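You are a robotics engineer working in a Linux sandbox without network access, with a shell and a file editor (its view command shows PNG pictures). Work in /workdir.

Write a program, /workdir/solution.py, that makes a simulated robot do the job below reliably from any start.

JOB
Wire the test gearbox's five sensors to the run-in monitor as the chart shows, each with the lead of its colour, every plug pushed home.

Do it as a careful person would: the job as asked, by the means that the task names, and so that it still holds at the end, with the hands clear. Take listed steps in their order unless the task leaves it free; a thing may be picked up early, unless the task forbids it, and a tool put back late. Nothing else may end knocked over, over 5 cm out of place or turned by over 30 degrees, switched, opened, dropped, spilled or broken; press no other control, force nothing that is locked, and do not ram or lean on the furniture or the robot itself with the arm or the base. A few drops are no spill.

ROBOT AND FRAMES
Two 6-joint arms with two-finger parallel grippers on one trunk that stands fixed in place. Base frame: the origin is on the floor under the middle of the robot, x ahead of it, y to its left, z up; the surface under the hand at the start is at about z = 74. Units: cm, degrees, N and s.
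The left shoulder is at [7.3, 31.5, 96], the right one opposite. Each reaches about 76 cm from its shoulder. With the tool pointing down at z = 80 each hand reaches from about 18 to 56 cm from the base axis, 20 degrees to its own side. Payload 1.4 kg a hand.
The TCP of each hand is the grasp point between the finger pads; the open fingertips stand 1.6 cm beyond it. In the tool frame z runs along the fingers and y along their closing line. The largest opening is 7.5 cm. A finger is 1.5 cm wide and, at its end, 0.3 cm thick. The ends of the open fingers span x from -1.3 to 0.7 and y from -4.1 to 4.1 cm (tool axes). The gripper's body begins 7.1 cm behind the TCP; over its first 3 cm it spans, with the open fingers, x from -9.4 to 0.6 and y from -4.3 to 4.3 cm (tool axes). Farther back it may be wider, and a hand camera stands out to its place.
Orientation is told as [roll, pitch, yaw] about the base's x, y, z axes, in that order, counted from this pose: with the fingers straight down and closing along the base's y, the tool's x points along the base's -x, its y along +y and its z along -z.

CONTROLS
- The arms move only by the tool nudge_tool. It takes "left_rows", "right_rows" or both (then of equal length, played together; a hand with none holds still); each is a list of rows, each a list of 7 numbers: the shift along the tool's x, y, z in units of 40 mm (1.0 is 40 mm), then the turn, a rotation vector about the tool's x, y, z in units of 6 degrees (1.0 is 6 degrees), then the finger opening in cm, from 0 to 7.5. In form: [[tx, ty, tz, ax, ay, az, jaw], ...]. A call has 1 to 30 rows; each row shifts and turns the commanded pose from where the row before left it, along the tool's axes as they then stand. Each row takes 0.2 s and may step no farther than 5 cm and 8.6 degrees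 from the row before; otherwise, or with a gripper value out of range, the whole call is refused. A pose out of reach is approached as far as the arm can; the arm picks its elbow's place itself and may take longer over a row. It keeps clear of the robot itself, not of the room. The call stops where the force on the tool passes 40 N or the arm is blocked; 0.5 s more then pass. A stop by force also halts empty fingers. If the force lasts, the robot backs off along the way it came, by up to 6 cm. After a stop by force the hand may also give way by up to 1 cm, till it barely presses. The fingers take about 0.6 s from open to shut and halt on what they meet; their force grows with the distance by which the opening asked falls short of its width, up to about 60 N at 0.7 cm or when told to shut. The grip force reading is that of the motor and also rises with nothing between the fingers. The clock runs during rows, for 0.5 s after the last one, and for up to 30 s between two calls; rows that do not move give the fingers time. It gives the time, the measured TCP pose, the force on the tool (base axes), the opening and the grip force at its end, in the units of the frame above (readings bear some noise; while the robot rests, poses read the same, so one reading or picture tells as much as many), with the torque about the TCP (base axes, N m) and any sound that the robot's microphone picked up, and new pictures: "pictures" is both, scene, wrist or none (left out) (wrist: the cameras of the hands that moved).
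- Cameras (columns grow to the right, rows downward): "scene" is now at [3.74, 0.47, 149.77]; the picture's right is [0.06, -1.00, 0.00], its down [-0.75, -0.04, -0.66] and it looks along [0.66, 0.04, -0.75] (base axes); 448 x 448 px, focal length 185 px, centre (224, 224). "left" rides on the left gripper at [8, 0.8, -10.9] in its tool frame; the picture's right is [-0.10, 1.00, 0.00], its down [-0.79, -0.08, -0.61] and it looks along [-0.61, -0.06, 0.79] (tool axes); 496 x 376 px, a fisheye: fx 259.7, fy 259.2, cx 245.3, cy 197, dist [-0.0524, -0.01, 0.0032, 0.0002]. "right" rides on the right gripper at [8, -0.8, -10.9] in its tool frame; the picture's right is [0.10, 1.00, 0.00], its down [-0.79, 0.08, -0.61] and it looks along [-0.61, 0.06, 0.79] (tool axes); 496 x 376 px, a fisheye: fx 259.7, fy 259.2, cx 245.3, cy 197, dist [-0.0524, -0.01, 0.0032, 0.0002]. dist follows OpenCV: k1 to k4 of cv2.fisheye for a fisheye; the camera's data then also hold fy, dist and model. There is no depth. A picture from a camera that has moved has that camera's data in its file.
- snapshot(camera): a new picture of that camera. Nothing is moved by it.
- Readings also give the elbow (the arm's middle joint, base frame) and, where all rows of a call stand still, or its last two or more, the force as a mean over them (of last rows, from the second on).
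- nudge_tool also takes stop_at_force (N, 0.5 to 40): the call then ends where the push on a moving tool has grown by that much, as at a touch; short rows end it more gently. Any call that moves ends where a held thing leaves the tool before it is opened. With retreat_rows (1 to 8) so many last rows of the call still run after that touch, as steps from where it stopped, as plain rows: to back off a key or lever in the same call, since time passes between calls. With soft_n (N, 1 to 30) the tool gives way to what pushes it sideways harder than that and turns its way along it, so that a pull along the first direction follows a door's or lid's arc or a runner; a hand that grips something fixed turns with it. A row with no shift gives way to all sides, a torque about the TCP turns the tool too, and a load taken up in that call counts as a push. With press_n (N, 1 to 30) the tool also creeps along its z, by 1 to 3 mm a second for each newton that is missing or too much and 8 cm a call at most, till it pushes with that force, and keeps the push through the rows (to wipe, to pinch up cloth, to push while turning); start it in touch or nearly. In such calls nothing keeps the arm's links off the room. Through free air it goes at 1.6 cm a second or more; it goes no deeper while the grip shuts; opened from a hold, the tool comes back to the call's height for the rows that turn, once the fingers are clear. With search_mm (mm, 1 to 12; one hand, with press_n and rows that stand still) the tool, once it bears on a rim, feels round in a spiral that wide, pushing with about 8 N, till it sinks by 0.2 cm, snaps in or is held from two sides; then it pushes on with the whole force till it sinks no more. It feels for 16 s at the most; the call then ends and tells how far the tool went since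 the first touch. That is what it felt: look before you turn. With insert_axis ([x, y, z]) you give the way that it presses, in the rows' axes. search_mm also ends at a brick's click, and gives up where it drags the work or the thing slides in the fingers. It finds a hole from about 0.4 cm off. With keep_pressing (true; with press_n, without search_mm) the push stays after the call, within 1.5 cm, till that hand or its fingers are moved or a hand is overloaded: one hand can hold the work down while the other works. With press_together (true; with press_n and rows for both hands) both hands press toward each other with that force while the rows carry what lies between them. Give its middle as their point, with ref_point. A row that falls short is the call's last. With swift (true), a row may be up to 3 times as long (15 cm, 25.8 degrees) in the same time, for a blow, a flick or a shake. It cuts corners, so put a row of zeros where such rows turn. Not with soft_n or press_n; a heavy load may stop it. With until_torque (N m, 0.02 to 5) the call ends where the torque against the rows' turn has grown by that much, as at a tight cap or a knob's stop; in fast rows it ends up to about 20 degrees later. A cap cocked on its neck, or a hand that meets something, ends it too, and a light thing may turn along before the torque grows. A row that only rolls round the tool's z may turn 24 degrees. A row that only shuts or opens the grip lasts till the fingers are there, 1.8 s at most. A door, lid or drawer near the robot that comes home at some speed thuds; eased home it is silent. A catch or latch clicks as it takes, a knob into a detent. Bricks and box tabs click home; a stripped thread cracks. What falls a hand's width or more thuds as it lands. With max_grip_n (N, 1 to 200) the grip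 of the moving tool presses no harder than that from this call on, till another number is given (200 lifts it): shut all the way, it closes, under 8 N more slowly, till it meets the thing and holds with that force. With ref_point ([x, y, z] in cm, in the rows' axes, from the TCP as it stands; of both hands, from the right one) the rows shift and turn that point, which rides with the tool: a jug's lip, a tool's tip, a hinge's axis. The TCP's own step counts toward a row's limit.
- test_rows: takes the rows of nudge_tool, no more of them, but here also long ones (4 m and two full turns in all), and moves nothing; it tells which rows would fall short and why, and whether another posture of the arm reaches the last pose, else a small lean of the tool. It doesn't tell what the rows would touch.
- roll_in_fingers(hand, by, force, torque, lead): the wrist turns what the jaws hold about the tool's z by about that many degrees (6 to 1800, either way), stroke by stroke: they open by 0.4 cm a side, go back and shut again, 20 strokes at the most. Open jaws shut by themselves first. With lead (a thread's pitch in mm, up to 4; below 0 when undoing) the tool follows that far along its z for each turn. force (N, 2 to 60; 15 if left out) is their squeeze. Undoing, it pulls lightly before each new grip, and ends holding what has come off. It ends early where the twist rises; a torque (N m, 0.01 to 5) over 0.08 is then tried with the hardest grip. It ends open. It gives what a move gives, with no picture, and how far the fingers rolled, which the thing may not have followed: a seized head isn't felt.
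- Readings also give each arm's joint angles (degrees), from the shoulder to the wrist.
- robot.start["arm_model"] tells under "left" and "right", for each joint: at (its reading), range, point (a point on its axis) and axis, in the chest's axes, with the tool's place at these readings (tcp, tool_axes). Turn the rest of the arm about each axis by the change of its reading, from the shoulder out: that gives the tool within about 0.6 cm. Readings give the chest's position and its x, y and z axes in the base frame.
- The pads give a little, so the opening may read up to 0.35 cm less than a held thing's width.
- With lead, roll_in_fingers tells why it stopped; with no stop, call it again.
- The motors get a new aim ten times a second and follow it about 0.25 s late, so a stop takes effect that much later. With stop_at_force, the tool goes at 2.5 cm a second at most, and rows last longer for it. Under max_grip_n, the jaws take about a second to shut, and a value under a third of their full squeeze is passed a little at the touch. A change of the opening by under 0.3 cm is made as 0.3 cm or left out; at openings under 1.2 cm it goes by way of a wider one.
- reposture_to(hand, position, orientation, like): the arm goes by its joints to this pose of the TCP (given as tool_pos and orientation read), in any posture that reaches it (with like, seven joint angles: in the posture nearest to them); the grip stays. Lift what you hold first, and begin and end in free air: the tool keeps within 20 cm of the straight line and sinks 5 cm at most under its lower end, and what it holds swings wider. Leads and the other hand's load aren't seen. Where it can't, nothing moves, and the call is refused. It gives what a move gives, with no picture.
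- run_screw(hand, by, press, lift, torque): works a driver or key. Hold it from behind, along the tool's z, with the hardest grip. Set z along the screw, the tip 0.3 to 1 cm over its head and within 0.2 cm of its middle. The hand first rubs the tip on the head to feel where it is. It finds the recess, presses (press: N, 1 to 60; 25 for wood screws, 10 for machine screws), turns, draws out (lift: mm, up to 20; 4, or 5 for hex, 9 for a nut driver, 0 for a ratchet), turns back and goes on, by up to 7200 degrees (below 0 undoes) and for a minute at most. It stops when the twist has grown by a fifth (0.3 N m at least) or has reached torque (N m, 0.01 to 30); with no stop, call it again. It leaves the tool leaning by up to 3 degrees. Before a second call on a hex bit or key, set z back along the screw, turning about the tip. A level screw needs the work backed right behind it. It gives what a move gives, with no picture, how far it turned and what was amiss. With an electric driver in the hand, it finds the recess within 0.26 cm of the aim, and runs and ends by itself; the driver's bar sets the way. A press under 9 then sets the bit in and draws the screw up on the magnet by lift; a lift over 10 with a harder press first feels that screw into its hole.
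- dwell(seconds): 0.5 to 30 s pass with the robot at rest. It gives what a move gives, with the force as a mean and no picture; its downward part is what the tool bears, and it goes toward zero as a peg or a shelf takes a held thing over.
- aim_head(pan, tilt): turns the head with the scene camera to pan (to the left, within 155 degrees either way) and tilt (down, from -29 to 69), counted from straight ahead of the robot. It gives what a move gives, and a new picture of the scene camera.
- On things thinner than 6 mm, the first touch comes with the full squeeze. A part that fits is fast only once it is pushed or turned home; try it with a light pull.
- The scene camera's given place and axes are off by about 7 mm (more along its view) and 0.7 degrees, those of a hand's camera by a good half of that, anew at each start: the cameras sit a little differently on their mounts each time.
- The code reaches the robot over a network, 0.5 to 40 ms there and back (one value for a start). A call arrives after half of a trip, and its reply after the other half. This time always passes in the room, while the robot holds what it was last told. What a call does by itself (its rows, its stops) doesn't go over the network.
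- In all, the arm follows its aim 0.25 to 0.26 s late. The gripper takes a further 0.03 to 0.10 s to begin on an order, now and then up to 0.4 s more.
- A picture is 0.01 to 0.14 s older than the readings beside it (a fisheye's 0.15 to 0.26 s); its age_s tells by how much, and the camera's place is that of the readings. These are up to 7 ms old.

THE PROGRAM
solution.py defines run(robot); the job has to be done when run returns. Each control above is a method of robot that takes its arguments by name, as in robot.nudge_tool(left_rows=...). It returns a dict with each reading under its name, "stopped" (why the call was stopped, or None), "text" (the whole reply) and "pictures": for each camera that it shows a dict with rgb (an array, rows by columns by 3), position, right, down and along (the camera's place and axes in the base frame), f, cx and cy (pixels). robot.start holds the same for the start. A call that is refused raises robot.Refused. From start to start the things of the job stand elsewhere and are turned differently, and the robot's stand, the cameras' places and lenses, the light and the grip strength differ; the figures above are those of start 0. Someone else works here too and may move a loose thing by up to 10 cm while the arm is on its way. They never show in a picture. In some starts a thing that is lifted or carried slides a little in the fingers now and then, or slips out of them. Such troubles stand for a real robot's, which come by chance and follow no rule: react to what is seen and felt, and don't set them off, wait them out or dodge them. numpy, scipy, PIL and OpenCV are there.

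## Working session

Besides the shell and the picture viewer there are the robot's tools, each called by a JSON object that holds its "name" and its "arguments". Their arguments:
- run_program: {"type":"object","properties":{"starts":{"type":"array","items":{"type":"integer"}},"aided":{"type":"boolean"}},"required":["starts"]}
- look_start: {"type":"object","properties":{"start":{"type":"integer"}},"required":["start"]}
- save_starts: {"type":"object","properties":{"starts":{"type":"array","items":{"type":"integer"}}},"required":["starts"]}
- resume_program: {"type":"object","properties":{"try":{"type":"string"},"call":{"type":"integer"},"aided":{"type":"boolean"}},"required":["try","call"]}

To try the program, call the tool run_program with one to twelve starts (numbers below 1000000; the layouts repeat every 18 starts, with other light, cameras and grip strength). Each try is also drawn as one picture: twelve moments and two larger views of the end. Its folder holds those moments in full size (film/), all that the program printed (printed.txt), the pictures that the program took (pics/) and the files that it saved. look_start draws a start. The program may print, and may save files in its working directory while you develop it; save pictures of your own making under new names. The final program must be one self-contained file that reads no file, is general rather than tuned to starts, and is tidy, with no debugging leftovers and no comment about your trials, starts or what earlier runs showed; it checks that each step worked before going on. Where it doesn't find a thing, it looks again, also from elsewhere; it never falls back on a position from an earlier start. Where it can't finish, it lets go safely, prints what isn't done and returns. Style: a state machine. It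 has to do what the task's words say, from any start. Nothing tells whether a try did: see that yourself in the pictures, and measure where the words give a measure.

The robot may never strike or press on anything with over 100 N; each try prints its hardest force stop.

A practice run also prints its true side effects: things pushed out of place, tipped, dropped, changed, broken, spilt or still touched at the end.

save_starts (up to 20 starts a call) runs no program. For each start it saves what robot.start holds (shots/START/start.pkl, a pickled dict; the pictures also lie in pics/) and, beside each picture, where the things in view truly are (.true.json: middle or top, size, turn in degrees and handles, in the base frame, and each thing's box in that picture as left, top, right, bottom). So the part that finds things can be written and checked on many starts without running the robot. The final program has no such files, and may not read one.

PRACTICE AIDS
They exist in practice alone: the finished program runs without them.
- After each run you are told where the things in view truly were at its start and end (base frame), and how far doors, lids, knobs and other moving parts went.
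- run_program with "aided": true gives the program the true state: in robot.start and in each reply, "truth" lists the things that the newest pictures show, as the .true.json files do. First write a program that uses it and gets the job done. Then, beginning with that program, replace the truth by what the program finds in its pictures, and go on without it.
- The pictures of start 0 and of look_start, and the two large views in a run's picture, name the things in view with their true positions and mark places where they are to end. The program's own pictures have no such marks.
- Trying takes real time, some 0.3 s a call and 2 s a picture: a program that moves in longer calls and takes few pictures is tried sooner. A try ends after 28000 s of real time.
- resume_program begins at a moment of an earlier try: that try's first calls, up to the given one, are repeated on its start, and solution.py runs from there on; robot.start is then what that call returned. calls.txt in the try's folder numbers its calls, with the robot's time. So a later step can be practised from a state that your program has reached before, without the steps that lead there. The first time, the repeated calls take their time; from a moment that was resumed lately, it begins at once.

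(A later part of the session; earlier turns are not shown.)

```bash
cd /workdir; cat src/b_arm.py
```

```text
# ---------------------------------------------------------------- arms

# The fingers, the gripper's body, the wrist and the camera (tool frame), and the platform under the shoulders.
HAND_POINTS = np.vstack([
    outline_points([*box_points([0.5, -2.2, 1.55], [0.6, 2.2, 1.55]), *box_points([-9.4, -4.3, -7.1], [0.6, 4.3, -7.1])]),
    outline_points(box_points([-9.4, -5.0, -10.1], [0.6, 5.0, -7.1])),
    outline_points(box_points([-7.8, -3.5, -22.0], [-0.8, 3.5, -10.1])),
    box_points([6.7, -2.1, -12.2], [9.3, 2.1, -9.6])])
PLATFORM = box_points([-50.0, -90.0, 0.0], [17.5, 90.0, 92.5])


class Chain:
    """Kinematics of one arm."""

    def __init__(self, start, hand):
        model = start["arm_model"][hand]
        chest = frame(start["chest position"], np.array(start["chest axes"], float).T)
        self.used = [i for i, axis in enumerate(model["axis"]) if np.linalg.norm(axis) > 0.5]
        self.zero = np.array(model["at"], float)[self.used]
        self.low, self.high = np.array(model["range"], float)[self.used].T
        self.points = apply(chest, np.array(model["point"])[self.used])
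        axes = np.array(model["axis"])[self.used] @ chest[:3, :3].T
        self.axes = axes / np.linalg.norm(axes, axis=1)[:, None]
        self.tool = chest @ frame(model["tcp"], Rotation.from_matrix(np.array(model["tool_axes"]).T).as_matrix())

    def linkage(self, angles):
        """Tool pose, and a point and the axis of each joint."""
        turn, shift, points, axes = np.eye(3), np.zeros(3), [], []
        for point, axis, angle in zip(self.points, self.axes, angles - self.zero):
            points.append(turn @ point + shift)
            axes.append(turn @ axis)
            step = rot(axis * angle)
            shift = shift + turn @ (point - step @ point)
            turn = turn @ step
        return frame(shift, turn) @ self.tool, np.array(points), np.array(axes)

    def forward(self, angles):
        return self.linkage(angles)[0]

    def jacobian(self, angles):
        """Tool pose, and its shift (cm) and turn (degrees) for each degree of each joint."""
        pose, points, axes = self.linkage(angles)
        return pose, np.vstack([np.radians(np.cross(axes, pose[:3, 3] - points)).T, axes.T])

    def weight(self, angles):
        """Roughly the torque (N m) that the arm's own weight puts on each joint."""
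        pose, points, axes = self.linkage(angles)
        middles = np.vstack([(points[1:4] + points[2:5]) / 2, points[5], (points[5] + pose[:3, 3]) / 2])
        forces = np.outer([1.2, 1.0, 0.4, 0.4, 0.7], [0, 0, -9.8]) / 100.0
        return np.array([np.cross(middles[first:] - point, forces[first:]).sum(0) @ axis
                         for first, point, axis in zip((0, 0, 1, 2, 3, 4), points, axes)])

    def solve(self, goal, guess, exact=True):
        """Joint angles for a tool pose; where it is out of reach, None or (not `exact`) the nearest ones."""
        low, high = np.maximum(self.low, [-999, -999, 9.0, -999, -999, -999]), self.high
        angles, weight = np.clip(guess, low, high), np.array([1, 1, 1, 0.3, 0.3, 0.3])
        best, least = angles, np.inf
        for _ in range(40):
            pose, slope = self.jacobian(angles)
            error = weight * np.r_[goal[:3, 3] - pose[:3, 3], rotvec(goal[:3, :3] @ pose[:3, :3].T)]
            size = np.linalg.norm(error)
            if size < 2e-3:
                return angles
            if size < least:
                best, least = angles, size
            slope = slope * weight[:, None]
            for _ in range(3):
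                step = slope.T @ np.linalg.solve(slope @ slope.T + (1e-5 + 1e-3 * size) * np.eye(6), error)
                stuck = (angles <= low) & (step < 0) | (angles >= high) & (step > 0)
                if not stuck.any():
                    break
                slope = slope * ~stuck
            moved = np.clip(angles + step * min(1.0, 30.0 / max(np.abs(step).max(), 1e-9)), low, high)
            if np.abs(moved - angles).max() < 1e-3 * size:
                break
            angles = moved
        return None if exact else best


class Calibration:
    """Kalman filter for what the readings leave out.

    For each arm: constant joint offsets, posture-dependent joint offsets that fade as the arm
    moves, and the seat of its camera.  Last come the test stand's x, y and heading.
    """

    OFFSET_MEAN = np.array([0.0, 1.3, -1.4, 0.0, 0.0, 0.0])
    OFFSET_SPREAD = np.array([0.6, 0.7, 0.7, 2.5, 2.0, 2.5])
    DRIFT_SPREAD = np.array([0.12, 0.15, 0.2, 0.3, 0.3, 0.25])
    SEAT_SPREAD = np.array([0.4, 0.4, 0.5, 0.45, 0.45, 0.45])

    def __init__(self):
        self.restart(np.zeros(3))

    def restart(self, stand):
        self.values = np.r_[np.tile(np.r_[self.OFFSET_MEAN, np.zeros(12)], 2), stand]
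        self.covariance = spread(*np.tile(np.r_[self.OFFSET_SPREAD, self.DRIFT_SPREAD, self.SEAT_SPREAD], 2), 1.5, 1.5, 1.5)

    @staticmethod
    def slots(hand):
        return 18 * HANDS.index(hand) + np.arange(18)

    def stand(self, values=None):
        x, y, heading = (self.values if values is None else values)[-3:]
        return level_pose([x, y, BENCH_Z], heading)

    def fade(self, hand, travel):
        """The arm's joints have turned by `travel` degrees."""
        drift = self.slots(hand)[6:12]
        keep = np.exp(-np.linalg.norm(travel) / 120.0 - np.minimum(np.abs(travel), 1.0) * 0.1)
        self.values[drift] *= keep
        self.covariance[drift, :] *= keep[:, None]
        self.covariance[:, drift] *= keep[None, :]
        self.covariance[drift, drift] += (1 - keep ** 2) * self.DRIFT_SPREAD ** 2

    def doubt(self, hand):
        """What was expected has not been seen: trust this arm's joint offsets less."""
        offsets = self.slots(hand)[:6]
        self.covariance[offsets, offsets] += (1.5 * self.DRIFT_SPREAD) ** 2

    def trial(self, hand, residual):
        """Values and covariance after a measurement; `residual` gives its errors in standard deviations."""
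        used = np.r_[self.slots(hand), 36, 37, 38]
        information = np.linalg.inv(self.covariance[np.ix_(used, used)])
        gain = self.covariance[:, used] @ information

        def spread_out(part):
            return self.values + gain @ (part - self.values[used])

        part, covariance = least_squares(lambda p: residual(spread_out(p)), self.values[used], information, steps=4)
        return spread_out(part), self.covariance + gain @ (covariance - self.covariance[np.ix_(used, used)]) @ gain.T


class Setback(Exception):
    """A step that did not work."""


class Arm:
    """One arm, moved by true tool poses: calibration, backlash and joint friction are allowed for."""

    BACKLASH = np.array([0.23, 0.0, 0.0, 0.0, 0.38, 0.27])
    FRICTION = np.array([0.4, 0.28, 0.79, 0.65, 0.73, 0.8])
    FRICTION_BY_WEIGHT = np.array([0.0, 0.12, 0.02, 0.27, 0.72, 0.0])
    SAG_BY_WEIGHT = np.array([0.0, 0.025, 0.02, 0.26, 0.39, 0.0])
    COMPLIANCE = np.degrees(1.0 / np.array([80.0, 80.0, 80.0, 10.0, 10.0, 10.0]))

    def __init__(self, robot, hand, calibration, team):
        self.robot, self.hand, self.calibration, self.team = robot, hand, calibration, team
        self.side = 1.0 if hand == "left" else -1.0
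        self.chain = Chain(robot.start, hand)
        self.motor = np.array(robot.start[hand + "_joint angles"], float)[self.chain.used]
        self.command = self.motor.copy()
        self.slack = np.zeros(6)
        self.load = np.zeros(6)
        self.jaw = 7.5
        self.holding = False
        self.astray = True
        self.mount = None
        self.sounds = ""
        self.read(robot.start)

    # -- readings

    def read(self, reply):
        hand = self.hand
        turn = Rotation.from_euler("xyz", reply[hand + "_orientation"], degrees=True).as_matrix()
        self.reading = frame(reply[hand + "_tool_pos"], turn @ TOOL_DOWN)
        motor = np.array(reply[hand + "_joint angles"], float)[self.chain.used]
        pose, slope = self.chain.jacobian(motor)
        error = np.r_[self.reading[:3, 3] - pose[:3, 3], rotvec(self.reading[:3, :3] @ pose[:3, :3].T)]
        weight = np.array([3.0, 3.0, 3.0, 1.0, 1.0, 1.0])
        slope = slope * weight[:, None]
        motor += np.linalg.solve(slope.T @ slope + np.eye(6), slope.T @ (weight * error))
        self.travel = motor - self.motor
        self.slack = np.clip(self.slack + self.travel, -self.BACKLASH, self.BACKLASH)
        self.calibration.fade(hand, self.travel)
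        self.motor = motor
        self.width = reply[hand + "_gripper_width"]
        self.force = np.array(reply[hand + "_contact_force"], float)
        self.sounds += reply.get("heard") or ""
        self.reply = reply

    def heard(self, sound):
        """Whether this sound has come since the last asking."""
        came, self.sounds = sound in self.sounds, self.sounds.replace(sound, "")
        return came

    def offsets(self, values=None):
        own = (self.calibration.values if values is None else values)[Calibration.slots(self.hand)]
        return own[:6] + own[6:12]

    def angles(self, values=None):
        return self.motor - self.slack + self.offsets(values)

    def tool(self, values=None):
        return self.chain.forward(self.angles(values))

    def seat(self, values=None):
        """The camera's pose in the tool frame."""
        own = (self.calibration.values if values is None else values)[Calibration.slots(self.hand)]
        return self.mount @ frame(own[12:15], rot(own[15:]))

    def camera(self, values=None):
        return self.tool(values) @ self.seat(values)

    def look(self):
        self.read(self.robot.dwell(seconds=0.5))
        view = View(self.robot.snapshot(camera=self.hand)["pictures"][self.hand])
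        if self.mount is None:
            self.mount = inverse(self.reading) @ view.given_pose
        view.pose = self.camera()
        return view

    # -- planning

    def posture(self, pose):
        """True joint angles for a tool pose, elbow up; None where it is out of reach."""
        base = self.chain.points[0]
        wrist = apply(pose, [-4.3, 0, -17.0]) - base
        swing = np.degrees(np.arctan2(wrist[1], wrist[0])) * self.chain.axes[0, 2]
        guess = np.array([swing, 30.0, 100.0, 20.0, 90.0, 0.0])
        guess[5] = np.clip(-heading_of(inverse(self.chain.forward(guess)) @ pose), -110.0, 110.0)
        return self.chain.solve(pose, guess)

    def platform_gap(self, angles):
        return box_distance(PLATFORM, apply(self.chain.forward(angles - self.offsets()), HAND_POINTS)).min()

    def easy_posture(self, pose, margin=2.0, bend=17.0):
        """Like `posture`, with the joints `margin` degrees within their ranges, the elbow bent and the platform clear."""
        angles = self.posture(pose)
        if angles is None or self.platform_gap(angles) < 0.3:
            return None
        motor = angles - self.offsets()
        spare = min((motor - self.chain.low).min(), (self.chain.high - motor).min())
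        return angles if spare >= margin and motor[2] >= bend else None

    def reaches(self, *poses, **limits):
        return all(self.easy_posture(pose, **limits) is not None for pose in poses)

    def bearing(self, position):
        """The direction from the shoulder to a place."""
        way = np.asarray(position)[:2] - self.chain.points[0, :2]
        return np.degrees(np.arctan2(way[1], way[0]))

    def facing(self, position, tilt, turn=0.0):
        """A tool pose whose fingers lean away from the shoulder, or `turn` degrees to the left of that."""
        return tool_pose(position, tilt, self.bearing(position) + turn)

    # -- moving

    def take_over(self, pose):
        """Go to a pose by the joints, which also fixes the commanded pose."""
        orientation = Rotation.from_matrix(pose[:3, :3] @ TOOL_DOWN).as_euler("xyz", degrees=True)
        self.read(self.robot.reposture_to(hand=self.hand, position=pose[:3, 3].tolist(), orientation=orientation.tolist(),
                                          like=list(self.reply[self.hand + "_joint angles"])))
        self.command, self.astray = self.chain.solve(pose, self.motor, exact=False), False

    def give_up(self, reason):
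        """After a stop, the commanded pose of neither arm is known exactly any more."""
        for arm in self.team:
            arm.command, arm.load, arm.astray = arm.motor.copy(), np.zeros(6), True
        raise Setback(reason)

    def send(self, commands, jaw=None):
        """Play commanded joint angles as rows."""
        self.jaw = self.jaw if jaw is None else jaw
        rows, last = [], self.chain.forward(self.command)
        for command in commands:
            goal, origin = self.chain.forward(command), last
            distance, angle = separation(origin, goal)
            parts = int(max(distance / 4.8, angle / 8.3)) + 1
            for part in range(1, parts + 1):
                pose = blend(origin, goal, part / parts)
                step = inverse(last) @ pose
                rows.append([*(step[:3, 3] / 4.0), *(rotvec(step[:3, :3]) / 6.0), self.jaw])
                last = pose
        rows += [[0, 0, 0, 0, 0, 0, self.jaw]] * 2
        for first in range(0, len(rows), 30):
            batch = [[float(v) for v in row] for row in rows[first:first + 30]]
            reply = self.robot.nudge_tool(**{self.hand + "_rows": batch})
            self.read(reply)
            lost = self.holding and self.width < 1.0
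            if lost or reply["stopped"]:
                self.holding &= not lost
                self.give_up("the plug slipped out" if lost else reply["stopped"])
        if len(commands):
            self.command = np.array(commands[-1])

    def strain(self, angles, point, force):
        """How far the joints give (degrees) when a point of the tool pushes with this force."""
        pose, points, axes = self.chain.linkage(angles)
        return self.COMPLIANCE * np.sum(axes * np.cross(apply(pose, point) - points, force), axis=1) / 100.0

    def drag(self, angles):
        """How far friction holds each joint back, and how far it sags (degrees)."""
        weight = self.chain.weight(angles)
        return self.FRICTION + self.FRICTION_BY_WEIGHT * np.abs(weight), self.SAG_BY_WEIGHT * weight

    def follow(self, path, jaw=None, loads=None):
        """Follow true joint angles, leading each joint by its play, its friction and the load it is to bear."""
        offsets, reached = self.offsets(), self.angles()
        command, commands = self.command - self.load, []
        for index, angles in enumerate(path):
            moving = np.abs(angles - reached) > 0.1
            friction, sag = self.drag(angles)
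            lead = np.sign(angles - reached) * (self.BACKLASH + friction) - sag
            reached = np.where(moving, angles, reached)
            command = np.where(moving, angles - offsets + lead, command)
            self.load = np.zeros(6) if loads is None else loads[index]
            commands.append(np.clip(command + self.load, self.chain.low + 0.2, self.chain.high - 0.2))
        self.send(commands, jaw)
        distance, angle = separation(self.tool(), self.chain.forward(path[-1]))
        if loads is None and (distance > 2.8 or angle > 9.0):
            self.give_up("the hand did not get where it was sent")

    def route(self, poses, step=4.0):
        """True joint angles along straight lines through these poses, turning the way round that the joints allow."""
        path, angles, origin = [], self.angles(), self.tool()
        for pose in poses:
            first, last = angles, self.posture(pose)
            if last is None:
                raise Setback("a pose is out of reach")
            parts = int(max(separation(origin, pose)[0] / step, np.abs(last - first).max() / (1.8 * step))) + 1
            for share in np.arange(1, parts + 1) / parts:
                between = first + share * (last - first)
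                goal = frame(blend(origin, pose, share)[:3, 3], self.chain.forward(between)[:3, :3])
                angles = self.chain.solve(goal, between, exact=False)
                path.append(angles)
            origin = pose
        return path

    def move(self, *poses, jaw=None, step=4.0):
        self.follow(self.route(poses, step), jaw)

    def settle(self, pose, point=(0, 0, 0), slack=(0.1, 0.1, 0.1), lean=2.0, tries=6):
        """Bring a point of the tool to within `slack` (cm, base axes) of its place at this pose.

        The joints stick and slip, so each correction uses as few and as short levers as will do.
        """
        weight = 1.0 / np.r_[slack, lean, lean, lean]
        for _ in range(tries):
            tool, points, axes = self.chain.linkage(self.angles())
            spot = apply(tool, point)
            error = weight * np.r_[apply(pose, point) - spot, rotvec(pose[:3, :3] @ tool[:3, :3].T)]
            if np.abs(error).max() < 1.0:
                break
            slope = weight[:, None] * np.vstack([np.radians(np.cross(axes, spot - points)).T, axes.T])
            options = []
            for chosen in itertools.product((0.0, 1.0), repeat=6):
                part = slope * chosen
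                step = np.linalg.solve(part.T @ part + 0.01 * np.eye(6), part.T @ error)
                options.append((np.sum((error - part @ step) ** 2) + np.sum((0.17 * part) ** 2), step))
            step = min(options[1:], key=lambda option: option[0])[1]
            way = np.sign(step) * (np.abs(step) > 0.03)
            friction, sag = self.drag(self.angles())
            aim = self.motor - self.slack + step + way * (self.BACKLASH + friction) - sag
            aim = np.where((aim - self.command) * way < 0.15, self.command + 0.15 * way, aim)
            eased = self.motor - sag + np.clip(self.command - self.motor + sag, -0.6 * friction, 0.6 * friction)
            self.send([np.where(way != 0, aim, eased)])

    def shut(self):
        """Shut the fingers; tells whether they hold a plug's body by two faces, with nothing else."""
        self.send([], 0.0)
        self.holding = 1.2 < self.width < 1.62
        return self.holding

    def release(self, jaw=3.0):
        self.holding = False
        self.send([], jaw)
```

```bash
cd /workdir; cat src/d_plugs.py; cat exp/drive.py; cat src/h_run.py final.py
```

```text
# ---------------------------------------------------------------- seeing the plugs

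def lathe_points(*rings):
    turn = np.linspace(0, 2 * np.pi, 12, endpoint=False)
    return np.vstack([np.c_[np.full(12, x), radius * np.cos(turn), radius * np.sin(turn)] for x, radius in rings])


def rounded_box(low, high, radius):
    ways = np.array([way for way in itertools.product((-1.0, -0.5, 0.0, 0.5, 1.0), repeat=3) if np.abs(way).max() == 1])
    ways = ways / np.linalg.norm(ways, axis=1)[:, None]
    middle = (np.array(low) + high) / 2
    return np.array([corner + radius * way for corner in box_points(np.add(low, radius), np.subtract(high, radius))
                     for way in ways if ((corner - middle) * way >= 0).all()])


BODY = rounded_box([-1.41, -0.73, -0.73], [1.48, 0.73, 0.73], 0.3)
RELIEF = lathe_points((-1.4, 0.45), (-2.8, 0.25))
COLLAR = lathe_points((1.4, 0.65), (PLUG_COLLAR, 0.65))
PIN = lathe_points((PLUG_COLLAR, 0.3), (PLUG_TIP - 0.2, 0.3), (PLUG_TIP, 0.1))
BEYOND_PIN = box_points([PLUG_TIP + 0.6, -0.7, -0.4], [PLUG_TIP + 1.6, 0.7, -0.1])

# What stands on and beside the bench, and the bench's top (stand frame).
MONITOR = box_points([0, -24.2, 0], [13.0, 3.3, 13.7])
SENSOR_ROW = box_points([0, 5.0, 0], [4.0, 35.0, 9.0])
GEARBOX = box_points([3.0, 5.0, 0], [16.0, 35.0, 19.0])
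WALL = box_points([-60.0, 70.0, -20.0], [60.0, 120.0, 120.0])
BENCH_LOW, BENCH_HIGH = np.array([-20.0, -56.0]), np.array([40.0, 64.0])


def ramp(values, low, high):
    return np.clip((values - low) / (high - low), 0.0, 1.0)


def fill(canvas, pixels, value=1.0):
    hull = cv2.convexHull(np.round(np.clip(pixels, -2000, 2000) * 16).astype(np.int32))
    return cv2.fillConvexPoly(canvas, hull, value, cv2.LINE_8, 4)


class Sight:
    """What a view shows: for each pixel, how much it has of each lead's colour and of bare metal."""

    def __init__(self, view):
        self.view = view
        logs = np.log(cv2.GaussianBlur(view.rgb.astype(np.float32), (0, 0), 0.6) + 6.0)
        warm, cool, light = logs[..., 0] - logs[..., 1], logs[..., 1] - logs[..., 2], logs.max(2)
        wood = (warm > 0.11) & (warm < 0.42) & (cool > 0.18) & (cool < 0.62) & (light > 4.0)
        wood_warm, wood_cool, wood_light = [np.median(part[wood]) if wood.sum() > 500 else usual
                                            for part, usual in ((warm, 0.23), (cool, 0.34), (light, 4.8))]
        grey = 1.0 - ramp(np.hypot(warm - 0.02, cool - 0.03) / np.hypot(wood_warm, wood_cool), 0.3, 0.65)
        lit = ramp(light, 2.7, 3.1)
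        self.maps = {
            "red": ramp(warm - wood_warm, 0.25, 0.6) * (1.0 - ramp(cool - wood_cool, 0.3, 0.6)) * lit,
            "green": ramp(-warm, 0.0, 0.35) * ramp(cool, 0.0, 0.15) * lit,
            "blue": ramp(-cool, 0.05, 0.35) * lit,
            "yellow": ramp(cool - wood_cool, 0.15, 0.45) * ramp(warm, -0.15, -0.02) * ramp(-warm, -0.7, -0.5) * lit,
            "white": grey * ramp(light - wood_light, -0.45, -0.2),
            "metal": grey * ramp(light - wood_light, -0.9, -0.6)}
        self.grey, self.light = grey, light
        self.shown = (1.0 - grey * (1.0 - ramp(light - wood_light, -0.9, -0.6))) * lit
        rows, columns = np.indices(light.shape)
        self.shown *= view.within(np.stack([columns, rows], -1))

    def body_mask(self, pose):
        return fill(np.zeros(self.light.shape, np.uint8), self.view.project(apply(pose, BODY)), 1) > 0

    def cover(self, colour, pose):
        """The share of a plug's body at this pose that has this colour."""
        inside = self.body_mask(pose)
        return self.maps[colour][inside].sum() / max(inside.sum(), 1)

    def own(self, colour, pose):
        """The map of a colour; white is judged against the light on a plug at this pose."""
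        inside = self.body_mask(pose)
        if colour != "white" or not inside.any():
            return self.maps[colour]
        return self.grey * ramp(self.light - np.percentile((self.light * self.grey)[inside], 65), -0.9, -0.2)

    def hide(self, corners):
        """Leave out what the hull of these points covers in the picture."""
        points = outline_points(corners, 7)
        points = points[apply(inverse(self.view.pose), points)[:, 2] > 1.0]
        if len(points) > 2:
            fill(self.shown, self.view.project(points), 0.0)

    def from_above(self, points, name):
        pixels = self.view.project(points)
        return lookup(self.maps[name] * self.shown, pixels), lookup(self.shown, pixels)

    def match(self, colour, centre, headings, reach, cell):
        """The pose of a plug lying near `centre` that fits best, how well it fits and how much of it is seen."""
        half, room = int(7.0 / cell), int(reach / cell)
        size, eye = 2 * (half + room) + 1, self.view.pose[:3, 3] - centre
        points = grid(centre - [(half + room) * cell, (half + room) * cell, 0], [cell, 0, 0], [0, cell, 0], size, size)
        own, shown = self.from_above(points, colour)
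        own, metal = 2 * own - shown, 2 * self.from_above(points, "metal")[0] - shown
        band = cv2.getStructuringElement(cv2.MORPH_ELLIPSE, (2 * int(0.5 / cell) + 1,) * 2)
        best = (-np.inf,)
        for heading in headings:
            parts = []
            for part in (BODY, RELIEF, PIN, BEYOND_PIN):
                part = part @ rot([0, 0, heading]).T
                flat = eye[:2] + (part[:, :2] - eye[:2]) * (eye[2] / (eye[2] - part[:, 2:]))
                parts.append(fill(np.zeros((2 * half + 1,) * 2, np.float32), flat / cell + half))
            plastic = np.maximum(parts[0], parts[1])
            pin = parts[2] * (1 - plastic)
            whole = plastic + pin
            own_shape = plastic - (cv2.dilate(plastic, band) - plastic) * (1 - pin * (colour == "white"))
            own_shape -= pin * (colour != "white")
            pin_shape = pin - 0.4 * cv2.dilate(pin, band) * (1 - whole)
            fits = cv2.matchTemplate(own, own_shape, cv2.TM_CCORR) + cv2.matchTemplate(metal, pin_shape, cv2.TM_CCORR)
            if colour == "white":
                fits -= 3.0 * cv2.matchTemplate(own + shown, parts[3], cv2.TM_CCORR)
            row, column = np.unravel_index(fits.argmax(), fits.shape)
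            fit = fits[row, column] / (np.abs(own_shape).sum() + np.abs(pin_shape).sum())
            if fit > best[0]:
                window = np.s_[row:row + 2 * half + 1, column:column + 2 * half + 1]
                filled = ((own + shown)[window] * parts[0]).sum() / (2 * parts[0].sum())
                best = (fit, filled, level_pose(points[row + half, column + half], heading))
        return best

    def relief_light(self, pose):
        """How bright a white plug's strain relief would be at this pose; its pin is darker."""
        return self.view.sample(apply(pose, grid([-2.0, -0.15, 0.2], [-0.2, 0, 0], [0, 0.1, 0], 6, 4)), self.light).mean()

    def plug_near(self, colour, centre, headings=range(0, 360, 12), reach=1.0):
        """Like `match`, from coarse to fine."""
        pose = self.match(colour, centre, headings, reach, 0.15)[2]
        if colour == "white" and self.relief_light(nudged(pose, [0, 0, 0, 0, 0, 180])) > self.relief_light(pose) + 0.12:
            pose = nudged(pose, [0, 0, 0, 0, 0, 180])
        pose = self.match(colour, pose[:3, 3], heading_of(pose) + np.arange(-9, 10, 3), 0.4, 0.08)[2]
        return self.match(colour, pose[:3, 3], heading_of(pose) + np.arange(-2, 3), 0.2, 0.05)

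    def plugs(self, colour, stand, reach=42.0):
        """The plugs of this colour that lie on the bench, best fit first."""
        cell, low = 0.2, BENCH_LOW - 3.0
        width, height = ((BENCH_HIGH + 3.0 - low) / cell).astype(int)
        points = apply(stand, grid([*low, PLUG_HALF[2]], [cell, 0, 0], [0, cell, 0], width, height))
        rays = points - self.view.pose[:3, 3]
        distance = np.linalg.norm(rays, axis=-1)
        own = self.from_above(points, colour)[0] * (distance < reach) * (-rays[..., 2] > 0.4 * distance)
        solid = cv2.GaussianBlur(own, (0, 0), 0.5 / cell)
        peaks = np.nonzero((solid == ndimage.maximum_filter(solid, 13)) & (solid > 0.62))
        found = []
        for index in np.argsort(-solid[peaks])[:8]:
            fit, filled, pose = self.plug_near(colour, points[peaks][index])
            if fit > 0.35 and filled > 0.6:
                found.append((fit, filled, pose))
        found.sort(key=lambda item: -item[0])
        return [item for index, item in enumerate(found)
                if all(separation(item[2], other[2])[0] > 1.4 for other in found[:index])]


def body_outline(view, pose):
    """Points of the plug where its body's outline runs in a view, and the outward normals in the picture."""
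    body, *others = [view.project(apply(pose, part)).astype(np.float32) for part in (BODY, RELIEF, COLLAR, PIN)]
    ring = cv2.convexHull(body, returnPoints=False)[:, 0]
    ring = np.r_[ring, ring[0]]
    run = np.r_[0.0, np.cumsum(np.linalg.norm(np.diff(body[ring], axis=0), axis=1))]

    def spaced(values, shift=0.0):
        stations = (np.linspace(0.0, run[-1], 64, endpoint=False) + shift) % run[-1]
        return np.stack([np.interp(stations, run, column) for column in values[ring].T], -1)

    along = spaced(body, 1.0) - spaced(body, -1.0)
    normals = np.c_[along[:, 1], -along[:, 0]] / np.maximum(np.linalg.norm(along, axis=1), 1e-6)[:, None]
    hulls = [cv2.convexHull(other) for other in others]
    free = [all(cv2.pointPolygonTest(hull, tuple(pixel), True) < -0.5 for hull in hulls) for pixel in spaced(body)]
    return spaced(BODY)[free], normals[free]


def find_edges(rgb, own, pixels, normals, reach):
    """The pixels, along these normals, at which a plug's colour ends, and how clear each such edge is."""
    offsets = np.arange(-reach - 3.0, reach + 3.01, 0.5)
    lines = pixels[:, None] + offsets[:, None] * normals[:, None]
    sideways = (normals[:, ::-1] * [1, -1])[:, None]
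    colours = np.mean([lookup(rgb, lines + shift * sideways) for shift in (-1.2, 0.0, 1.2)], 0)
    slope = 2.0 * np.linalg.norm(ndimage.gaussian_filter1d(colours, 1.4, axis=1, order=1), axis=2)
    ending = np.clip(-14.0 * ndimage.gaussian_filter1d(lookup(own, lines), 3.0, axis=1, order=1), 0.0, 1.0)
    peak = (slope >= np.roll(slope, 1, 1)) & (slope > np.roll(slope, -1, 1)) & (np.abs(offsets) <= reach)
    clear = peak * ending * slope / (slope + 4.0)
    rows, best = np.arange(len(pixels)), (clear * np.exp(-0.5 * (offsets / reach) ** 2)).argmax(1).clip(1, None)
    before, at, after = (slope[rows, best + shift] for shift in (-1, 0, 1))
    offset = offsets[best] + 0.25 * peak[rows, best] * (after - before) / np.maximum(2 * at - before - after, 1e-3)
    return pixels + offset[:, None] * normals, clear[rows, best]


def trace_plug(sight, colour, pose, covariance):
    """Fit a plug's body to the edges in a close view, starting from a pose that is known to this covariance.

    Gives the new pose and covariance, and the share of the outline that is seen where it should be.
    """
    view, root = sight.view, np.linalg.cholesky(covariance)
    rgb, own = view.rgb.astype(np.float32), sight.own(colour, pose)

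    def pixels_at(values, points):
        return view.project(apply(nudged(pose, root @ values), points))

    def slopes(values, points, normals):
        here = pixels_at(values, points)
        return np.array([((pixels_at(values + 1e-3 * e, points) - here) * normals).sum(1) for e in np.eye(6)]).T * 1e3

    def fit(values, reaches):
        for reach in reaches:
            points, normals = body_outline(view, nudged(pose, root @ values))
            if len(points) < 12:
                return -1.0, 0.0, values, np.eye(6)
            edges, clear = find_edges(rgb, own, pixels_at(values, points), normals, reach)
            slope = slopes(values, points, normals)
            for _ in range(3):
                error = ((pixels_at(values, points) - edges) * normals).sum(1)
                weight = clear / (1.0 + (error / (0.3 * reach)) ** 2) ** 2 / (0.3 * reach) ** 2
                normal = slope.T @ (slope * weight[:, None]) + np.eye(6)
                values = values - np.linalg.solve(normal, slope.T @ (weight * error) + values)
        share = np.mean(ramp(clear, 0.05, 0.3) * (1.0 - ramp(np.abs(error), 0.7, 1.7)))
        bare = np.mean(1.0 - ramp(lookup(own, (pixels_at(values, points) - 2.0 * normals)[None]), 0.1, 0.5))
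        pivot = np.log1p(((root @ values)[4] / 2.5) ** 2)
        return share - bare - 0.015 * values @ values - 0.04 * pivot, share, values, normal

    points, normals = body_outline(view, pose)
    if len(points) < 12 or not view.within(view.project(pose[:3, 3]), 10.0):
        return pose, covariance, 0.0
    ways = np.linalg.svd(slopes(np.zeros(6), points, normals), full_matrices=False)[2]
    starts = [np.zeros(6), *ways[:2], *-ways[:2], 2.0 * ways[0], -2.0 * ways[0]]
    results = [fit(start, (8.0, 6.0, 4.0, 2.5, 2.5)) for start in starts] + [fit(np.zeros(6), (3.0, 2.5, 2.5))]
    _, share, values, normal = max(results, key=lambda result: result[0])
    return nudged(pose, root @ values), root @ np.linalg.inv(normal) @ root.T, share
from core import *
import core
from dev import *
def fmt(o):
    if isinstance(o,np.ndarray) and o.shape==(4,4): return f'<{o[0,3]:.1f},{o[1,3]:.1f},{o[2,3]:.2f},{heading_of(o):.0f}>'
    if isinstance(o,dict): return '{'+' '.join(f'{k}:{fmt(v)}' for k,v in o.items() if not(isinstance(v,list) and not v))+'}'
    if isinstance(o,(list,tuple)): return '['+','.join(fmt(v) for v in o)+']'
    if isinstance(o,(float,np.floating)): return f'{o:.2f}'
    return str(o)
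FILM=os.path.exists('/workdir/FILM')
LOG=[None,None,None]
def log(self,*w):
    r=self.robot; s=f'{r.n} '+' '.join(fmt(x) for x in w)
    if FILM and w[0] in('laid','set down'): r.snapshot(camera='scene')
    if r.truth and self.colour and w[0] in ('laid','set down','seat','held','low','hung'):
        s+='  T '+' '.join(f"{t['centre']}/{t['yaw']-90:.0f}/{t.get('tilt')}" for t in plugs(r,self.colour))
    print(s,file=LOG[0],flush=True)
Job.log=log
look=Arm.look
def spy(self):
    v=look(self); j=LOG[2]
    try: stand=j.bench.stand
    except Exception: stand=None
    pickle.dump(dict(n=self.robot.n,hand=self.hand,pose=v.pose,tool=self.tool(),stand=stand,state=j.state,colour=j.colour,filled=dict(j.bench.filled),held=getattr(j,'held',None),socket=j.socket,caller=sys._getframe(1).f_code.co_name),LOG[1]); LOG[1].flush()
    return v
Arm.look=spy
def drive(robot,ck=None,until=None,limit=1500,setup=None):
    import builtins,traceback
    cv2.setNumThreads(1)
    LOG[0]=open('dev.txt','w'); LOG[1]=open('views.pkl','wb')
    def both(*a,**k):
        builtins.print(r.n,*[str(x)[:110] for x in a],**k); builtins.print(r.n,'!!',*a,file=LOG[0],flush=True)
    core.print=both
    if ck: r=Tap(robot,int(os.path.basename(ck)[:4])); job=load('/workdir/runs/'+ck,r)
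    else: r=Tap(robot); job=Job(r)
    LOG[2]=job
    if setup: setup(job)
    t0=time.time()
    while job.state and not (until and until(job)) and r.n<limit and not os.path.exists('/workdir/STOP'):
        for a in job.arms: a.reply={k:v for k,v in a.reply.items() if k not in('pictures','truth')}
        save(r,job,job.state)
        try: job.step()
        except Exception:
            both(traceback.format_exc()[-100:]); builtins.print(traceback.format_exc(),file=LOG[0],flush=True); break
    both('END',job.state,len(job.bench.filled),job.efforts,r.n,'calls',int(time.time()-t0),'s',int(time.process_time()),'cpu')


def run(robot):
    job = Job(robot)
    while job.state:
        job.step()
import re
s=open('/workdir/src/0_head.txt').read()+open('/workdir/core.py').read()
s=s.replace('''    def log(self, *words):
        pass

''','')
s=''.join(l for l in s.splitlines(True) if not l.lstrip().startswith('self.log('))
open('/workdir/final_solution.py','w').write(s); compile(s,'x','exec'); print(len(s.splitlines()),'lines')
```

```bash
cd /workdir; nproc; free -g | head -2; cat ed.py; cat dev.py; sed -n '/^3[3-9][0-9] /p' runs/031_start10/dev.txt | head -40; ls runs/031_start10/ck | sed -n '25,50p' | tr '\n' ' '
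```

```text
2
               total        used        free      shared  buff/cache   available
Mem:               3           0           3           0           0           3
def sub(f,a,b):
    s=open('/workdir/src/'+f).read(); assert s.count(a)==1,(f,a,s.count(a)); open('/workdir/src/'+f,'w').write(s.replace(a,b))
def cut(f,a,b,new):
    s=open('/workdir/src/'+f).read(); assert s.count(a)==1,(f,a,s.count(a)); i=s.index(a); j=s.index(b,i+1) if b else len(s)
    open('/workdir/src/'+f,'w').write(s[:i]+new+s[j:])
"""Development harness: logs calls, saves checkpoints."""
import pickle, copyreg, io, os, cv2, numpy as np, time, sys
np.set_printoptions(precision=2,suppress=True,linewidth=200)
def pack(r):
    if not isinstance(r,dict) or not r.get('pictures'): return r
    r=dict(r); r['pictures']={k:dict(p,rgb=cv2.imencode('.png',p['rgb'])[1].tobytes()) for k,p in r['pictures'].items()}
    return r
def unpack(r):
    if not isinstance(r,dict) or not r.get('pictures'): return r
    r=dict(r); r['pictures']={k:dict(p,rgb=cv2.imdecode(np.frombuffer(p['rgb'],np.uint8),1)) for k,p in r['pictures'].items()}
    return r
class Tap:
    def __init__(self,robot,n=0):
        self._r=robot; self.n=n; self.start=robot.start; self.Refused=robot.Refused; self.truth=robot.start.get('truth')
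        self._f=open('log.pkl','wb'); pickle.dump((n,'start',{},pack(robot.start)),self._f)
    def __getattr__(self,name):
        if name.startswith('_'): raise AttributeError(name)
        f=getattr(self._r,name)
        def call(**kw):
            self.n+=1
            try: r=f(**kw)
            except self.Refused as e:
                pickle.dump((self.n,name,kw,str(e)),self._f); self._f.flush(); raise
            if r.get('truth'): self.truth=r['truth']
            pickle.dump((self.n,name,kw,pack(r)),self._f); self._f.flush()
            return r
        return call
class Refused(Exception): pass
class Replay:
    """Feeds logged replies."""
    Refused=Refused
    def __init__(self,folder,n=0):
        self.log={e[0]:e for e in read_log(folder)}; self.n=n; self.start=unpack(self.log[min(self.log)][3]); self.truth=None
    def __getattr__(self,name):
        if name.startswith('_'): raise AttributeError(name)
        def call(**kw):
            self.n+=1
            if self.n not in self.log: raise EOFError
            n,nm,k,r=self.log[self.n]
            if nm!=name: raise EOFError(f'call {n}: logged {nm}, asked {name}')
            if isinstance(r,str): raise Refused(r)
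            if r.get('truth'): self.truth=r['truth']
            return unpack(r)
        return call
def read_log(folder):
    out=[]
    with open(os.path.join(folder,'log.pkl'),'rb') as f:
        while True:
            try: out.append(pickle.load(f))
            except Exception: return out
class _P(pickle.Pickler):
    def persistent_id(self,o): return 'robot' if isinstance(o,(Tap,Replay)) else None
def save(tap,state,name=''):
    os.makedirs('ck',exist_ok=True)
    with open(f'ck/{tap.n:04d}{"_"+name if name else ""}.pkl','wb') as f: _P(f).dump(state)
def load(path,tap):
    class U(pickle.Unpickler):
        def persistent_load(self,p): return tap
    return U(open(path,'rb')).load()
def plugs(tap,colour):
    out=[]
    for t in tap.truth or []:
        if t['name']==colour+' plug': out.append(t)
    return out
def show(tag,a,goal=None):
    t=a.tool(); s=f'{a.robot.n} {tag} pos {t[:3,3]} w {a.width} F {a.force}'
    from core import rotvec
    if goal is not None: s+=f' err {t[:3,3]-goal[:3,3]} {rotvec(t[:3,:3]@goal[:3,:3].T)}'
    print(s)
def tr(tap,colour): print('   ',[(t['centre'],t['yaw']-90,t.get('tilt')) for t in plugs(tap,colour)])
def notes(a): return [l for l in a.reply['text'].split('\n') if not l.startswith(('left','right','time','chest','head','stops so'))]
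331 held [6,5,8,4,9,3,2] 1.38 0.94 [-0.45 -0.   -0.11] -3.65 -2.94 [ 0.14 -1.05]  T [46.8, 27.6, 79.0]/0/91 [42.5, -3.0, 77.7]/-77/92
332 rehearsed -1.15 [0.14 0.19]
333 at mouth -0.20 [-0.06  0.39] [-3.3  3.6 -0.5]
334 entered 0.88 [-0.05  0.38] [-11.5   4.6   4.5]
336 held [3,4,5,8,9] 1.38 0.93 [-0.03  0.01  0.05] 2.52 0.78 [0.02 0.04]  T [46.8, 27.6, 79.0]/1/91 [46.2, -3.2, 79.1]/70/88
337 pushed 13.00 -1.23 [-0.16  0.4 ] [-14.9  -4.2   2.4] 
338 !! red, push: stopped in row 15 (left hand): the arm was blocked; the commanded pose is now the measured one
343 seat 6 [5,4,3,8,9] 0.01 0.76 0.73  T [46.8, 27.6, 79.0]/1/91 [48.0, -3.2, 79.0]/4/90
343 lead green [[1.29,blue],[0.83,green],[20.27,white]]
346 survey -4.91 32.13 {green:[<44.2,37.0,74.75,172>,<44.9,31.4,74.75,-176>]}
349 hover <45.4,37.0,74.75,172> 0.71 0.00 False 45.00 left
349 above <45.1,37.0,74.79,173> 1.78 0.63
352 low <45.1,37.0,74.63,173> 2.54 0.38  T [41.2, 38.5, 74.7]/-186/90 [42.1, 32.5, 74.7]/-176/90
353 gripping [-0.04  0.07  0.01] [-0.6  1.4  1.1]
354 gripped 1.39 False False
354 spot <39.9,44.9,74.75,81> None 0.34
356 hung  T [37.3, 32.3, 132.1]/-177/40 [45.0, 31.2, 76.7]/-270/35
357 !! green, lay_out: the hand did not get where it was sent
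358 !! green, recover: the hand did not get where it was sent
360 placing None
363 set down  T [10.4, 54.8, 1.1]/-228/90 [33.5, 45.5, 0.7]/-38/90
366 survey -10.00 44.00 {}
369 survey -11.00 45.24 {}
372 survey -10.00 36.00 {}
375 survey -10.00 52.00 {}
378 survey -10.00 20.00 {}
381 survey 4.00 50.00 {}
384 survey -10.00 4.00 {}
387 survey 16.00 50.00 {}
390 survey -10.00 -12.00 {}
395 survey -10.00 -28.00 {}
398 survey -10.00 -44.00 {}
0165_push.pkl 0166_check_seat.pkl 0171_push_again.pkl 0178_push.pkl 0179_check_seat.pkl 0184_find_plug.pkl 0187_take_plug.pkl 0198_aim.pkl 0212_enter.pkl 0217_push.pkl 0219_check_seat.pkl 0224_push_again.pkl 0231_push.pkl 0233_check_seat.pkl 0237_choose_lead.pkl 0237_find_plug.pkl 0241_take_plug.pkl 0249_lay_out.pkl 0257_find_plug.pkl 0261_take_plug.pkl 0269_lay_out.pkl 0273_aim.pkl 0278_enter.pkl 0284_aim.pkl 0288_enter.pkl 0293_push.pkl 
```

```bash
cd /workdir; cat src/a_geom.py | sed -n 1,188p; cat src/c_stand.py
```

```text
import itertools

import cv2
import numpy as np
from scipy import ndimage
from scipy.spatial.transform import Rotation

HANDS = ("left", "right")
COLOURS = ("yellow", "red", "blue", "green", "white")
SENSORS = ("SPEED", "INPUT", "LAYSHAFT", "OUTPUT", "OIL")
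SOCKET_NAMES = (*SENSORS, "CH 1", "CH 2", "CH 3", "CH 4", "CH 5")

# The test stand (cm), in its own frame: origin on the bench under the CH 1 jack, x into the
# panels, y to the left.  Sockets 0-4 are the gearbox's sensors, 5-9 the monitor's channels.
BENCH_Z = 74.0
SOCKET_HEIGHT = 5.0
SOCKET_Y = np.array([30.8, 25.6, 20.2, 14.6, 9.0, 0.0, -5.2, -10.4, -15.6, -20.8])

# A plug (cm), in its own frame: origin in the middle of the body, x along the pin, z up.
PLUG_HALF = np.array([1.4, 0.75, 0.75])
PLUG_COLLAR = 1.6
PLUG_TIP = 4.6
PLUG_Z = BENCH_Z + PLUG_HALF[2]

# The corner of a fingertip that the hand's camera sees (tool frame; y is beyond half the opening).
FINGERTIP = np.array([0.55, 0.1, 1.55])


# ---------------------------------------------------------------- geometry

def rot(vector):
    """Rotation matrix of a rotation vector in degrees."""
    return cv2.Rodrigues(np.radians(np.asarray(vector, float)))[0]


def rotvec(matrix):
    return Rotation.from_matrix(matrix).as_rotvec(degrees=True)


def frame(position=(0, 0, 0), axes=None):
    pose = np.eye(4)
    pose[:3, 3] = position
    if axes is not None:
        pose[:3, :3] = axes
    return pose


def inverse(pose):
    return frame(-pose[:3, :3].T @ pose[:3, 3], pose[:3, :3].T)


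def apply(pose, points):
    return np.asarray(points, float) @ pose[:3, :3].T + pose[:3, 3]


def shifted(pose, offset):
    return frame(pose[:3, 3] + offset, pose[:3, :3])


def nudged(pose, values):
    """A pose shifted (cm) and turned (degrees) in its own frame."""
    return pose @ frame(values[:3], rot(values[3:]))


def blend(a, b, share):
    turn = rot(share * rotvec(a[:3, :3].T @ b[:3, :3]))
    return frame(a[:3, 3] + share * (b[:3, 3] - a[:3, 3]), a[:3, :3] @ turn)


def separation(a, b):
    """Distance (cm) and angle (degrees) between two poses."""
    return np.linalg.norm(a[:3, 3] - b[:3, 3]), np.linalg.norm(rotvec(a[:3, :3].T @ b[:3, :3]))


def wrap(angle):
    return (angle + 180.0) % 360.0 - 180.0


def heading_of(pose):
    return np.degrees(np.arctan2(pose[1, 0], pose[0, 0]))


def level_pose(position, heading):
    return frame(position, rot([0, 0, heading]))


TOOL_DOWN = np.diag([-1.0, 1.0, -1.0])


def tool_pose(position, tilt=0.0, yaw=0.0):
    """Fingers leaning `tilt` degrees from straight down toward the direction `yaw`."""
    return frame(position, rot([0, 0, yaw]) @ rot([0, -tilt, 0]) @ TOOL_DOWN)


def grid(origin, across, down, width, height):
    """Points of a plane, as rows by columns by 3."""
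    u, v = np.meshgrid(np.arange(width), np.arange(height))
    return np.asarray(origin, float) + u[..., None] * np.asarray(across) + v[..., None] * np.asarray(down)


def box_points(low, high):
    return np.array(list(itertools.product(*zip(low, high))), float)


def outline_points(corners, count=5):
    """Points along the lines between all pairs of corners."""
    pairs = np.array(list(itertools.combinations(np.asarray(corners, float), 2)))
    shares = np.linspace(0, 1, count)[:, None, None]
    return (pairs[:, 0] * shares + pairs[:, 1] * (1 - shares)).reshape(-1, 3)


def box_distance(corners, points):
    """How far points are outside an upright box."""
    beyond = np.maximum(corners.min(0) - points, points - corners.max(0))
    return np.linalg.norm(np.maximum(beyond, 0.0), axis=1) + np.minimum(beyond.max(1), 0.0)


def spread(*deviations):
    return np.diag(np.square(deviations))


def least_squares(residual, start, information, steps=6, probe=1e-3):
    """Outlier-tolerant Gauss-Newton fit with a Gaussian prior round `start`; gives values and covariance."""
    values = np.array(start, float)
    for _ in range(steps):
        error = residual(values)
        slope = np.array([(residual(values + probe * e) - error) / probe for e in np.eye(len(values))]).T
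        weight = 1.0 / (1.0 + (error / max(2.0, 2.0 * np.median(np.abs(error)))) ** 2)
        normal = slope.T @ (slope * weight[:, None]) + information
        values -= np.linalg.solve(normal, slope.T @ (weight * error) + information @ (values - start))
    return values, np.linalg.inv(normal)


class View:
    """A picture with the lens and the pose of the camera that took it."""

    def __init__(self, picture, pose=None):
        self.rgb = picture["rgb"]
        self.focal = np.array([picture["f"], picture.get("fy", picture["f"])], float)
        self.centre = np.array([picture["cx"], picture["cy"]], float) - 0.5
        self.fisheye = np.asarray(picture["dist"], float) if picture.get("model") == "fisheye" else None
        axes = np.array([picture["right"], picture["down"], picture["along"]], float).T
        self.given_pose = frame(picture["position"], Rotation.from_matrix(axes).as_matrix())
        self.pose = self.given_pose if pose is None else pose

    def _stretch(self, angle):
        k, square = self.fisheye, angle * angle
        return 1 + square * (k[0] + square * (k[1] + square * (k[2] + square * k[3])))

    def project(self, points, pose=None):
        local = apply(inverse(self.pose if pose is None else pose), points)
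        if self.fisheye is None:
            return self.centre + self.focal * local[..., :2] / np.maximum(local[..., 2:], 1e-6)
        radius = np.maximum(np.hypot(local[..., 0], local[..., 1]), 1e-9)
        angle = np.minimum(np.arctan2(radius, local[..., 2]), 1.5)
        return self.centre + self.focal * local[..., :2] * (angle * self._stretch(angle) / radius)[..., None]

    def rays(self, pixels):
        flat = (np.asarray(pixels, float) - self.centre) / self.focal
        radius = np.maximum(np.hypot(flat[..., 0], flat[..., 1]), 1e-9)
        angle = np.arctan(radius)
        if self.fisheye is not None:
            for _ in range(6):
                angle = radius / self._stretch(angle)
        local = np.concatenate([flat * (np.sin(angle) / radius)[..., None], np.cos(angle)[..., None]], -1)
        return local @ self.pose[:3, :3].T

    def hit(self, pixels, point, normal):
        """Where the rays of these pixels meet a plane."""
        rays, eye = self.rays(pixels), self.pose[:3, 3]
        return eye + rays * (np.dot(np.asarray(point) - eye, normal) / (rays @ normal))[..., None]

    def within(self, pixels, margin=2.0):
        height, width = self.rgb.shape[:2]
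        inside = ((pixels >= margin) & (pixels <= np.array([width, height]) - 1 - margin)).all(-1)
        if self.fisheye is not None:
            inside &= np.linalg.norm(pixels - self.centre, axis=-1) < 0.98 * self.focal[0] - margin
        return inside

    def sample(self, points, image=None):
        """The picture (or a map of its size) at a two-dimensional array of points."""
        return lookup(self.rgb if image is None else image, self.project(points))


def lookup(image, pixels):
    pixels = pixels.astype(np.float32)
    return cv2.remap(image.astype(np.float32, copy=False), pixels[..., 0], pixels[..., 1], cv2.INTER_LINEAR)


# ---------------------------------------------------------------- seeing the sockets and the fingertips

def socket_points(stand):
    return apply(stand, np.c_[np.zeros(10), SOCKET_Y, np.full(10, SOCKET_HEIGHT)])


def hole_score(grey, cell):
    """How much darker each spot is than the two darkest sides of the ring round it."""
    reach = int(0.9 / cell) + 1
    y, x = np.mgrid[-reach:reach + 1, -reach:reach + 1] * cell
    radius, angle = np.hypot(x, y), np.arctan2(y, x)
    masks = [radius < 0.24]
    masks += [(radius > 0.5) & (radius < 0.75) & (np.cos(angle - k * np.pi / 4) > 0.9) for k in range(8)]
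    means = [cv2.filter2D(grey, -1, (mask / mask.sum()).astype(np.float32)) for mask in masks]
    return np.log((np.sort(means[1:], axis=0)[:2].mean(0) + 0.15) / (means[0] + 0.15))


def hole_candidates(view, stand, reach):
    """Likely holes near the row of sockets: their y, z in the stand's frame, and their scores."""
    cell, top, left = 0.07, SOCKET_HEIGHT + reach + 1.0, SOCKET_Y[0] + 2.0 * reach + 1.0
    width, height = int((np.ptp(SOCKET_Y) + 4.0 * reach + 2.0) / cell), int((2.0 * reach + 2.0) / cell)
    points = apply(stand, grid([0, left, top], [0, -cell, 0], [0, 0, -cell], width, height))
    score = hole_score(view.sample(points).mean(2) / np.percentile(view.rgb.mean(2), 85), cell)
    rows, columns = np.nonzero((score == ndimage.maximum_filter(score, 11)) & (score > 0.4))
    rays = points[rows, columns] - view.pose[:3, 3]
    usable = view.within(view.project(points[rows, columns]), 8.0)
    usable &= rays @ stand[:3, 0] > 0.6 * np.linalg.norm(rays, axis=1)
    return np.c_[left - columns * cell, top - rows * cell][usable], score[rows, columns][usable]


def hole_pixel(view, stand, spot):
    """The middle of a hole near this y, z of the stand, as a pixel."""
    cell, reach = 0.04, 25
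    y, x = np.mgrid[-reach:reach + 1, -reach:reach + 1] * cell
    radius = np.hypot(x, y)
    for _ in range(3):
        points = np.stack([np.zeros_like(x), spot[0] - x, spot[1] - y], -1)
        grey = view.sample(apply(stand, points)).mean(2)
        rim, core = np.percentile(grey[(radius > 0.5) & (radius < 0.8)], 25), grey[radius < 0.2].mean()
        weight = np.clip((rim - grey) / max(rim - core, 1.0) - 0.25, 0, 0.6) * (radius < 0.52) + 1e-9
        spot = spot - np.array([(weight * x).sum(), (weight * y).sum()]) / weight.sum()
    return view.project(apply(stand, [0, *spot]))


def find_sockets(view, stand, reach, among):
    """Match holes to the row of sockets, which may be off by `reach` cm.  Gives {socket: pixel}."""
    spots, scores = hole_candidates(view, stand, reach)
    best, best_score = {}, 0.0
    for seed, socket in itertools.product(range(len(spots)), among):
        offset = spots[seed] - [SOCKET_Y[socket], SOCKET_HEIGHT]
        if abs(offset[0]) > 2.0 * reach or abs(offset[1]) > reach:
            continue
        pairs = {socket: seed}
        for other in sorted(among, key=lambda other: abs(SOCKET_Y[other] - SOCKET_Y[socket]))[1:]:
            known = np.array(list(pairs))
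            span = SOCKET_Y[known] - SOCKET_Y[other]
            offsets = spots[list(pairs.values())] - np.c_[SOCKET_Y[known], np.full(len(known), SOCKET_HEIGHT)]
            terms = np.c_[np.ones(len(known)), span] / (1.0 + np.abs(span))[:, None]
            trend = np.linalg.solve(terms.T @ terms + np.diag([0, 0.02]),
                                    terms.T @ (offsets / (1.0 + np.abs(span))[:, None]))
            miss = np.linalg.norm((spots - trend[0] - [SOCKET_Y[other], SOCKET_HEIGHT]) * [1, 1.6], axis=1)
            if miss.min() < 0.35 + 0.15 * min(reach, 4.0):
                pairs[other] = miss.argmin()
        total = sum(min(scores[i], 0.8) + 0.5 for i in pairs.values()) - 0.2 * np.linalg.norm(offset) / reach
        if total > best_score:
            best, best_score = pairs, total
    return {int(socket): hole_pixel(view, stand, spots[i]) for socket, i in best.items()}


def register(arm, view, reach=1.0, least=2, among=range(10)):
    """Correct the calibration, and the view's pose, by the sockets in the picture; gives those that fitted."""
    calibration = arm.calibration
    found = find_sockets(view, calibration.stand(), reach, among)
    while len(found) >= least:
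        sockets, pixels = list(found), np.array(list(found.values()))

        def residual(values):
            seen = view.project(socket_points(calibration.stand(values))[sockets], arm.camera(values))
            return (seen - pixels).ravel() / 0.3

        values, covariance = calibration.trial(arm.hand, residual)
        misses = np.linalg.norm(residual(values).reshape(-1, 2), axis=1)
        if misses.max() < 3.5:
            change = values - calibration.values
            if change @ np.linalg.solve(calibration.covariance, change) > min(10.0 + 15.0 * len(sockets), 60.0):
                return []
            calibration.values, calibration.covariance = values, covariance
            view.pose = arm.camera()
            return sockets
        del found[sockets[misses.argmax()]]
    return []


def fingertip_pixel(view, guess):
    """The point of the dark finger that ends near this pixel, or None."""
    zoom, half = 4, 26
    patch = cv2.getRectSubPix(view.rgb, (2 * half + 1, 2 * half + 1), tuple(map(float, guess))).max(2)
    patch = cv2.resize(cv2.GaussianBlur(patch.astype(np.float32), (0, 0), 0.6), None, fx=zoom, fy=zoom,
                       interpolation=cv2.INTER_CUBIC)
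    dark, light = np.percentile(patch[-8 * zoom:], 15), np.median(patch[:12 * zoom])
    if light < 1.6 * dark + 10:
        return None
    labels, _ = ndimage.label(patch < (dark + light) / 2)
    touching = np.bincount(labels[-1], minlength=2)[1:]
    if not touching.any():
        return None
    rows, columns = np.nonzero(labels == touching.argmax() + 1)
    near = rows < rows.min() + 1.5 * zoom
    if rows.min() < 2 * zoom or np.ptp(columns[rows < rows.min() + 6 * zoom]) > 14 * zoom:
        return None
    return guess - half + (np.array([columns[near].mean(), rows.min()]) + 0.5) / zoom - 0.5


def register_fingers(arm, view):
    """Correct the camera's seat by the two open fingertips; tells whether both were seen."""
    tips = np.array([[FINGERTIP[0], side * (arm.width / 2 + FINGERTIP[1]), FINGERTIP[2]] for side in (-1, 1)])
    pixels = [fingertip_pixel(view, guess) for guess in view.project(tips, arm.seat())]
    if any(pixel is None for pixel in pixels):
        return False

    def residual(values):
        return (view.project(tips, arm.seat(values)) - pixels).ravel() / 0.5

    values, covariance = arm.calibration.trial(arm.hand, residual)
    change = values - arm.calibration.values
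    if change @ np.linalg.solve(arm.calibration.covariance, change) > 30.0:
        return False
    arm.calibration.values, arm.calibration.covariance = values, covariance
    view.pose = arm.camera()
    return True
```

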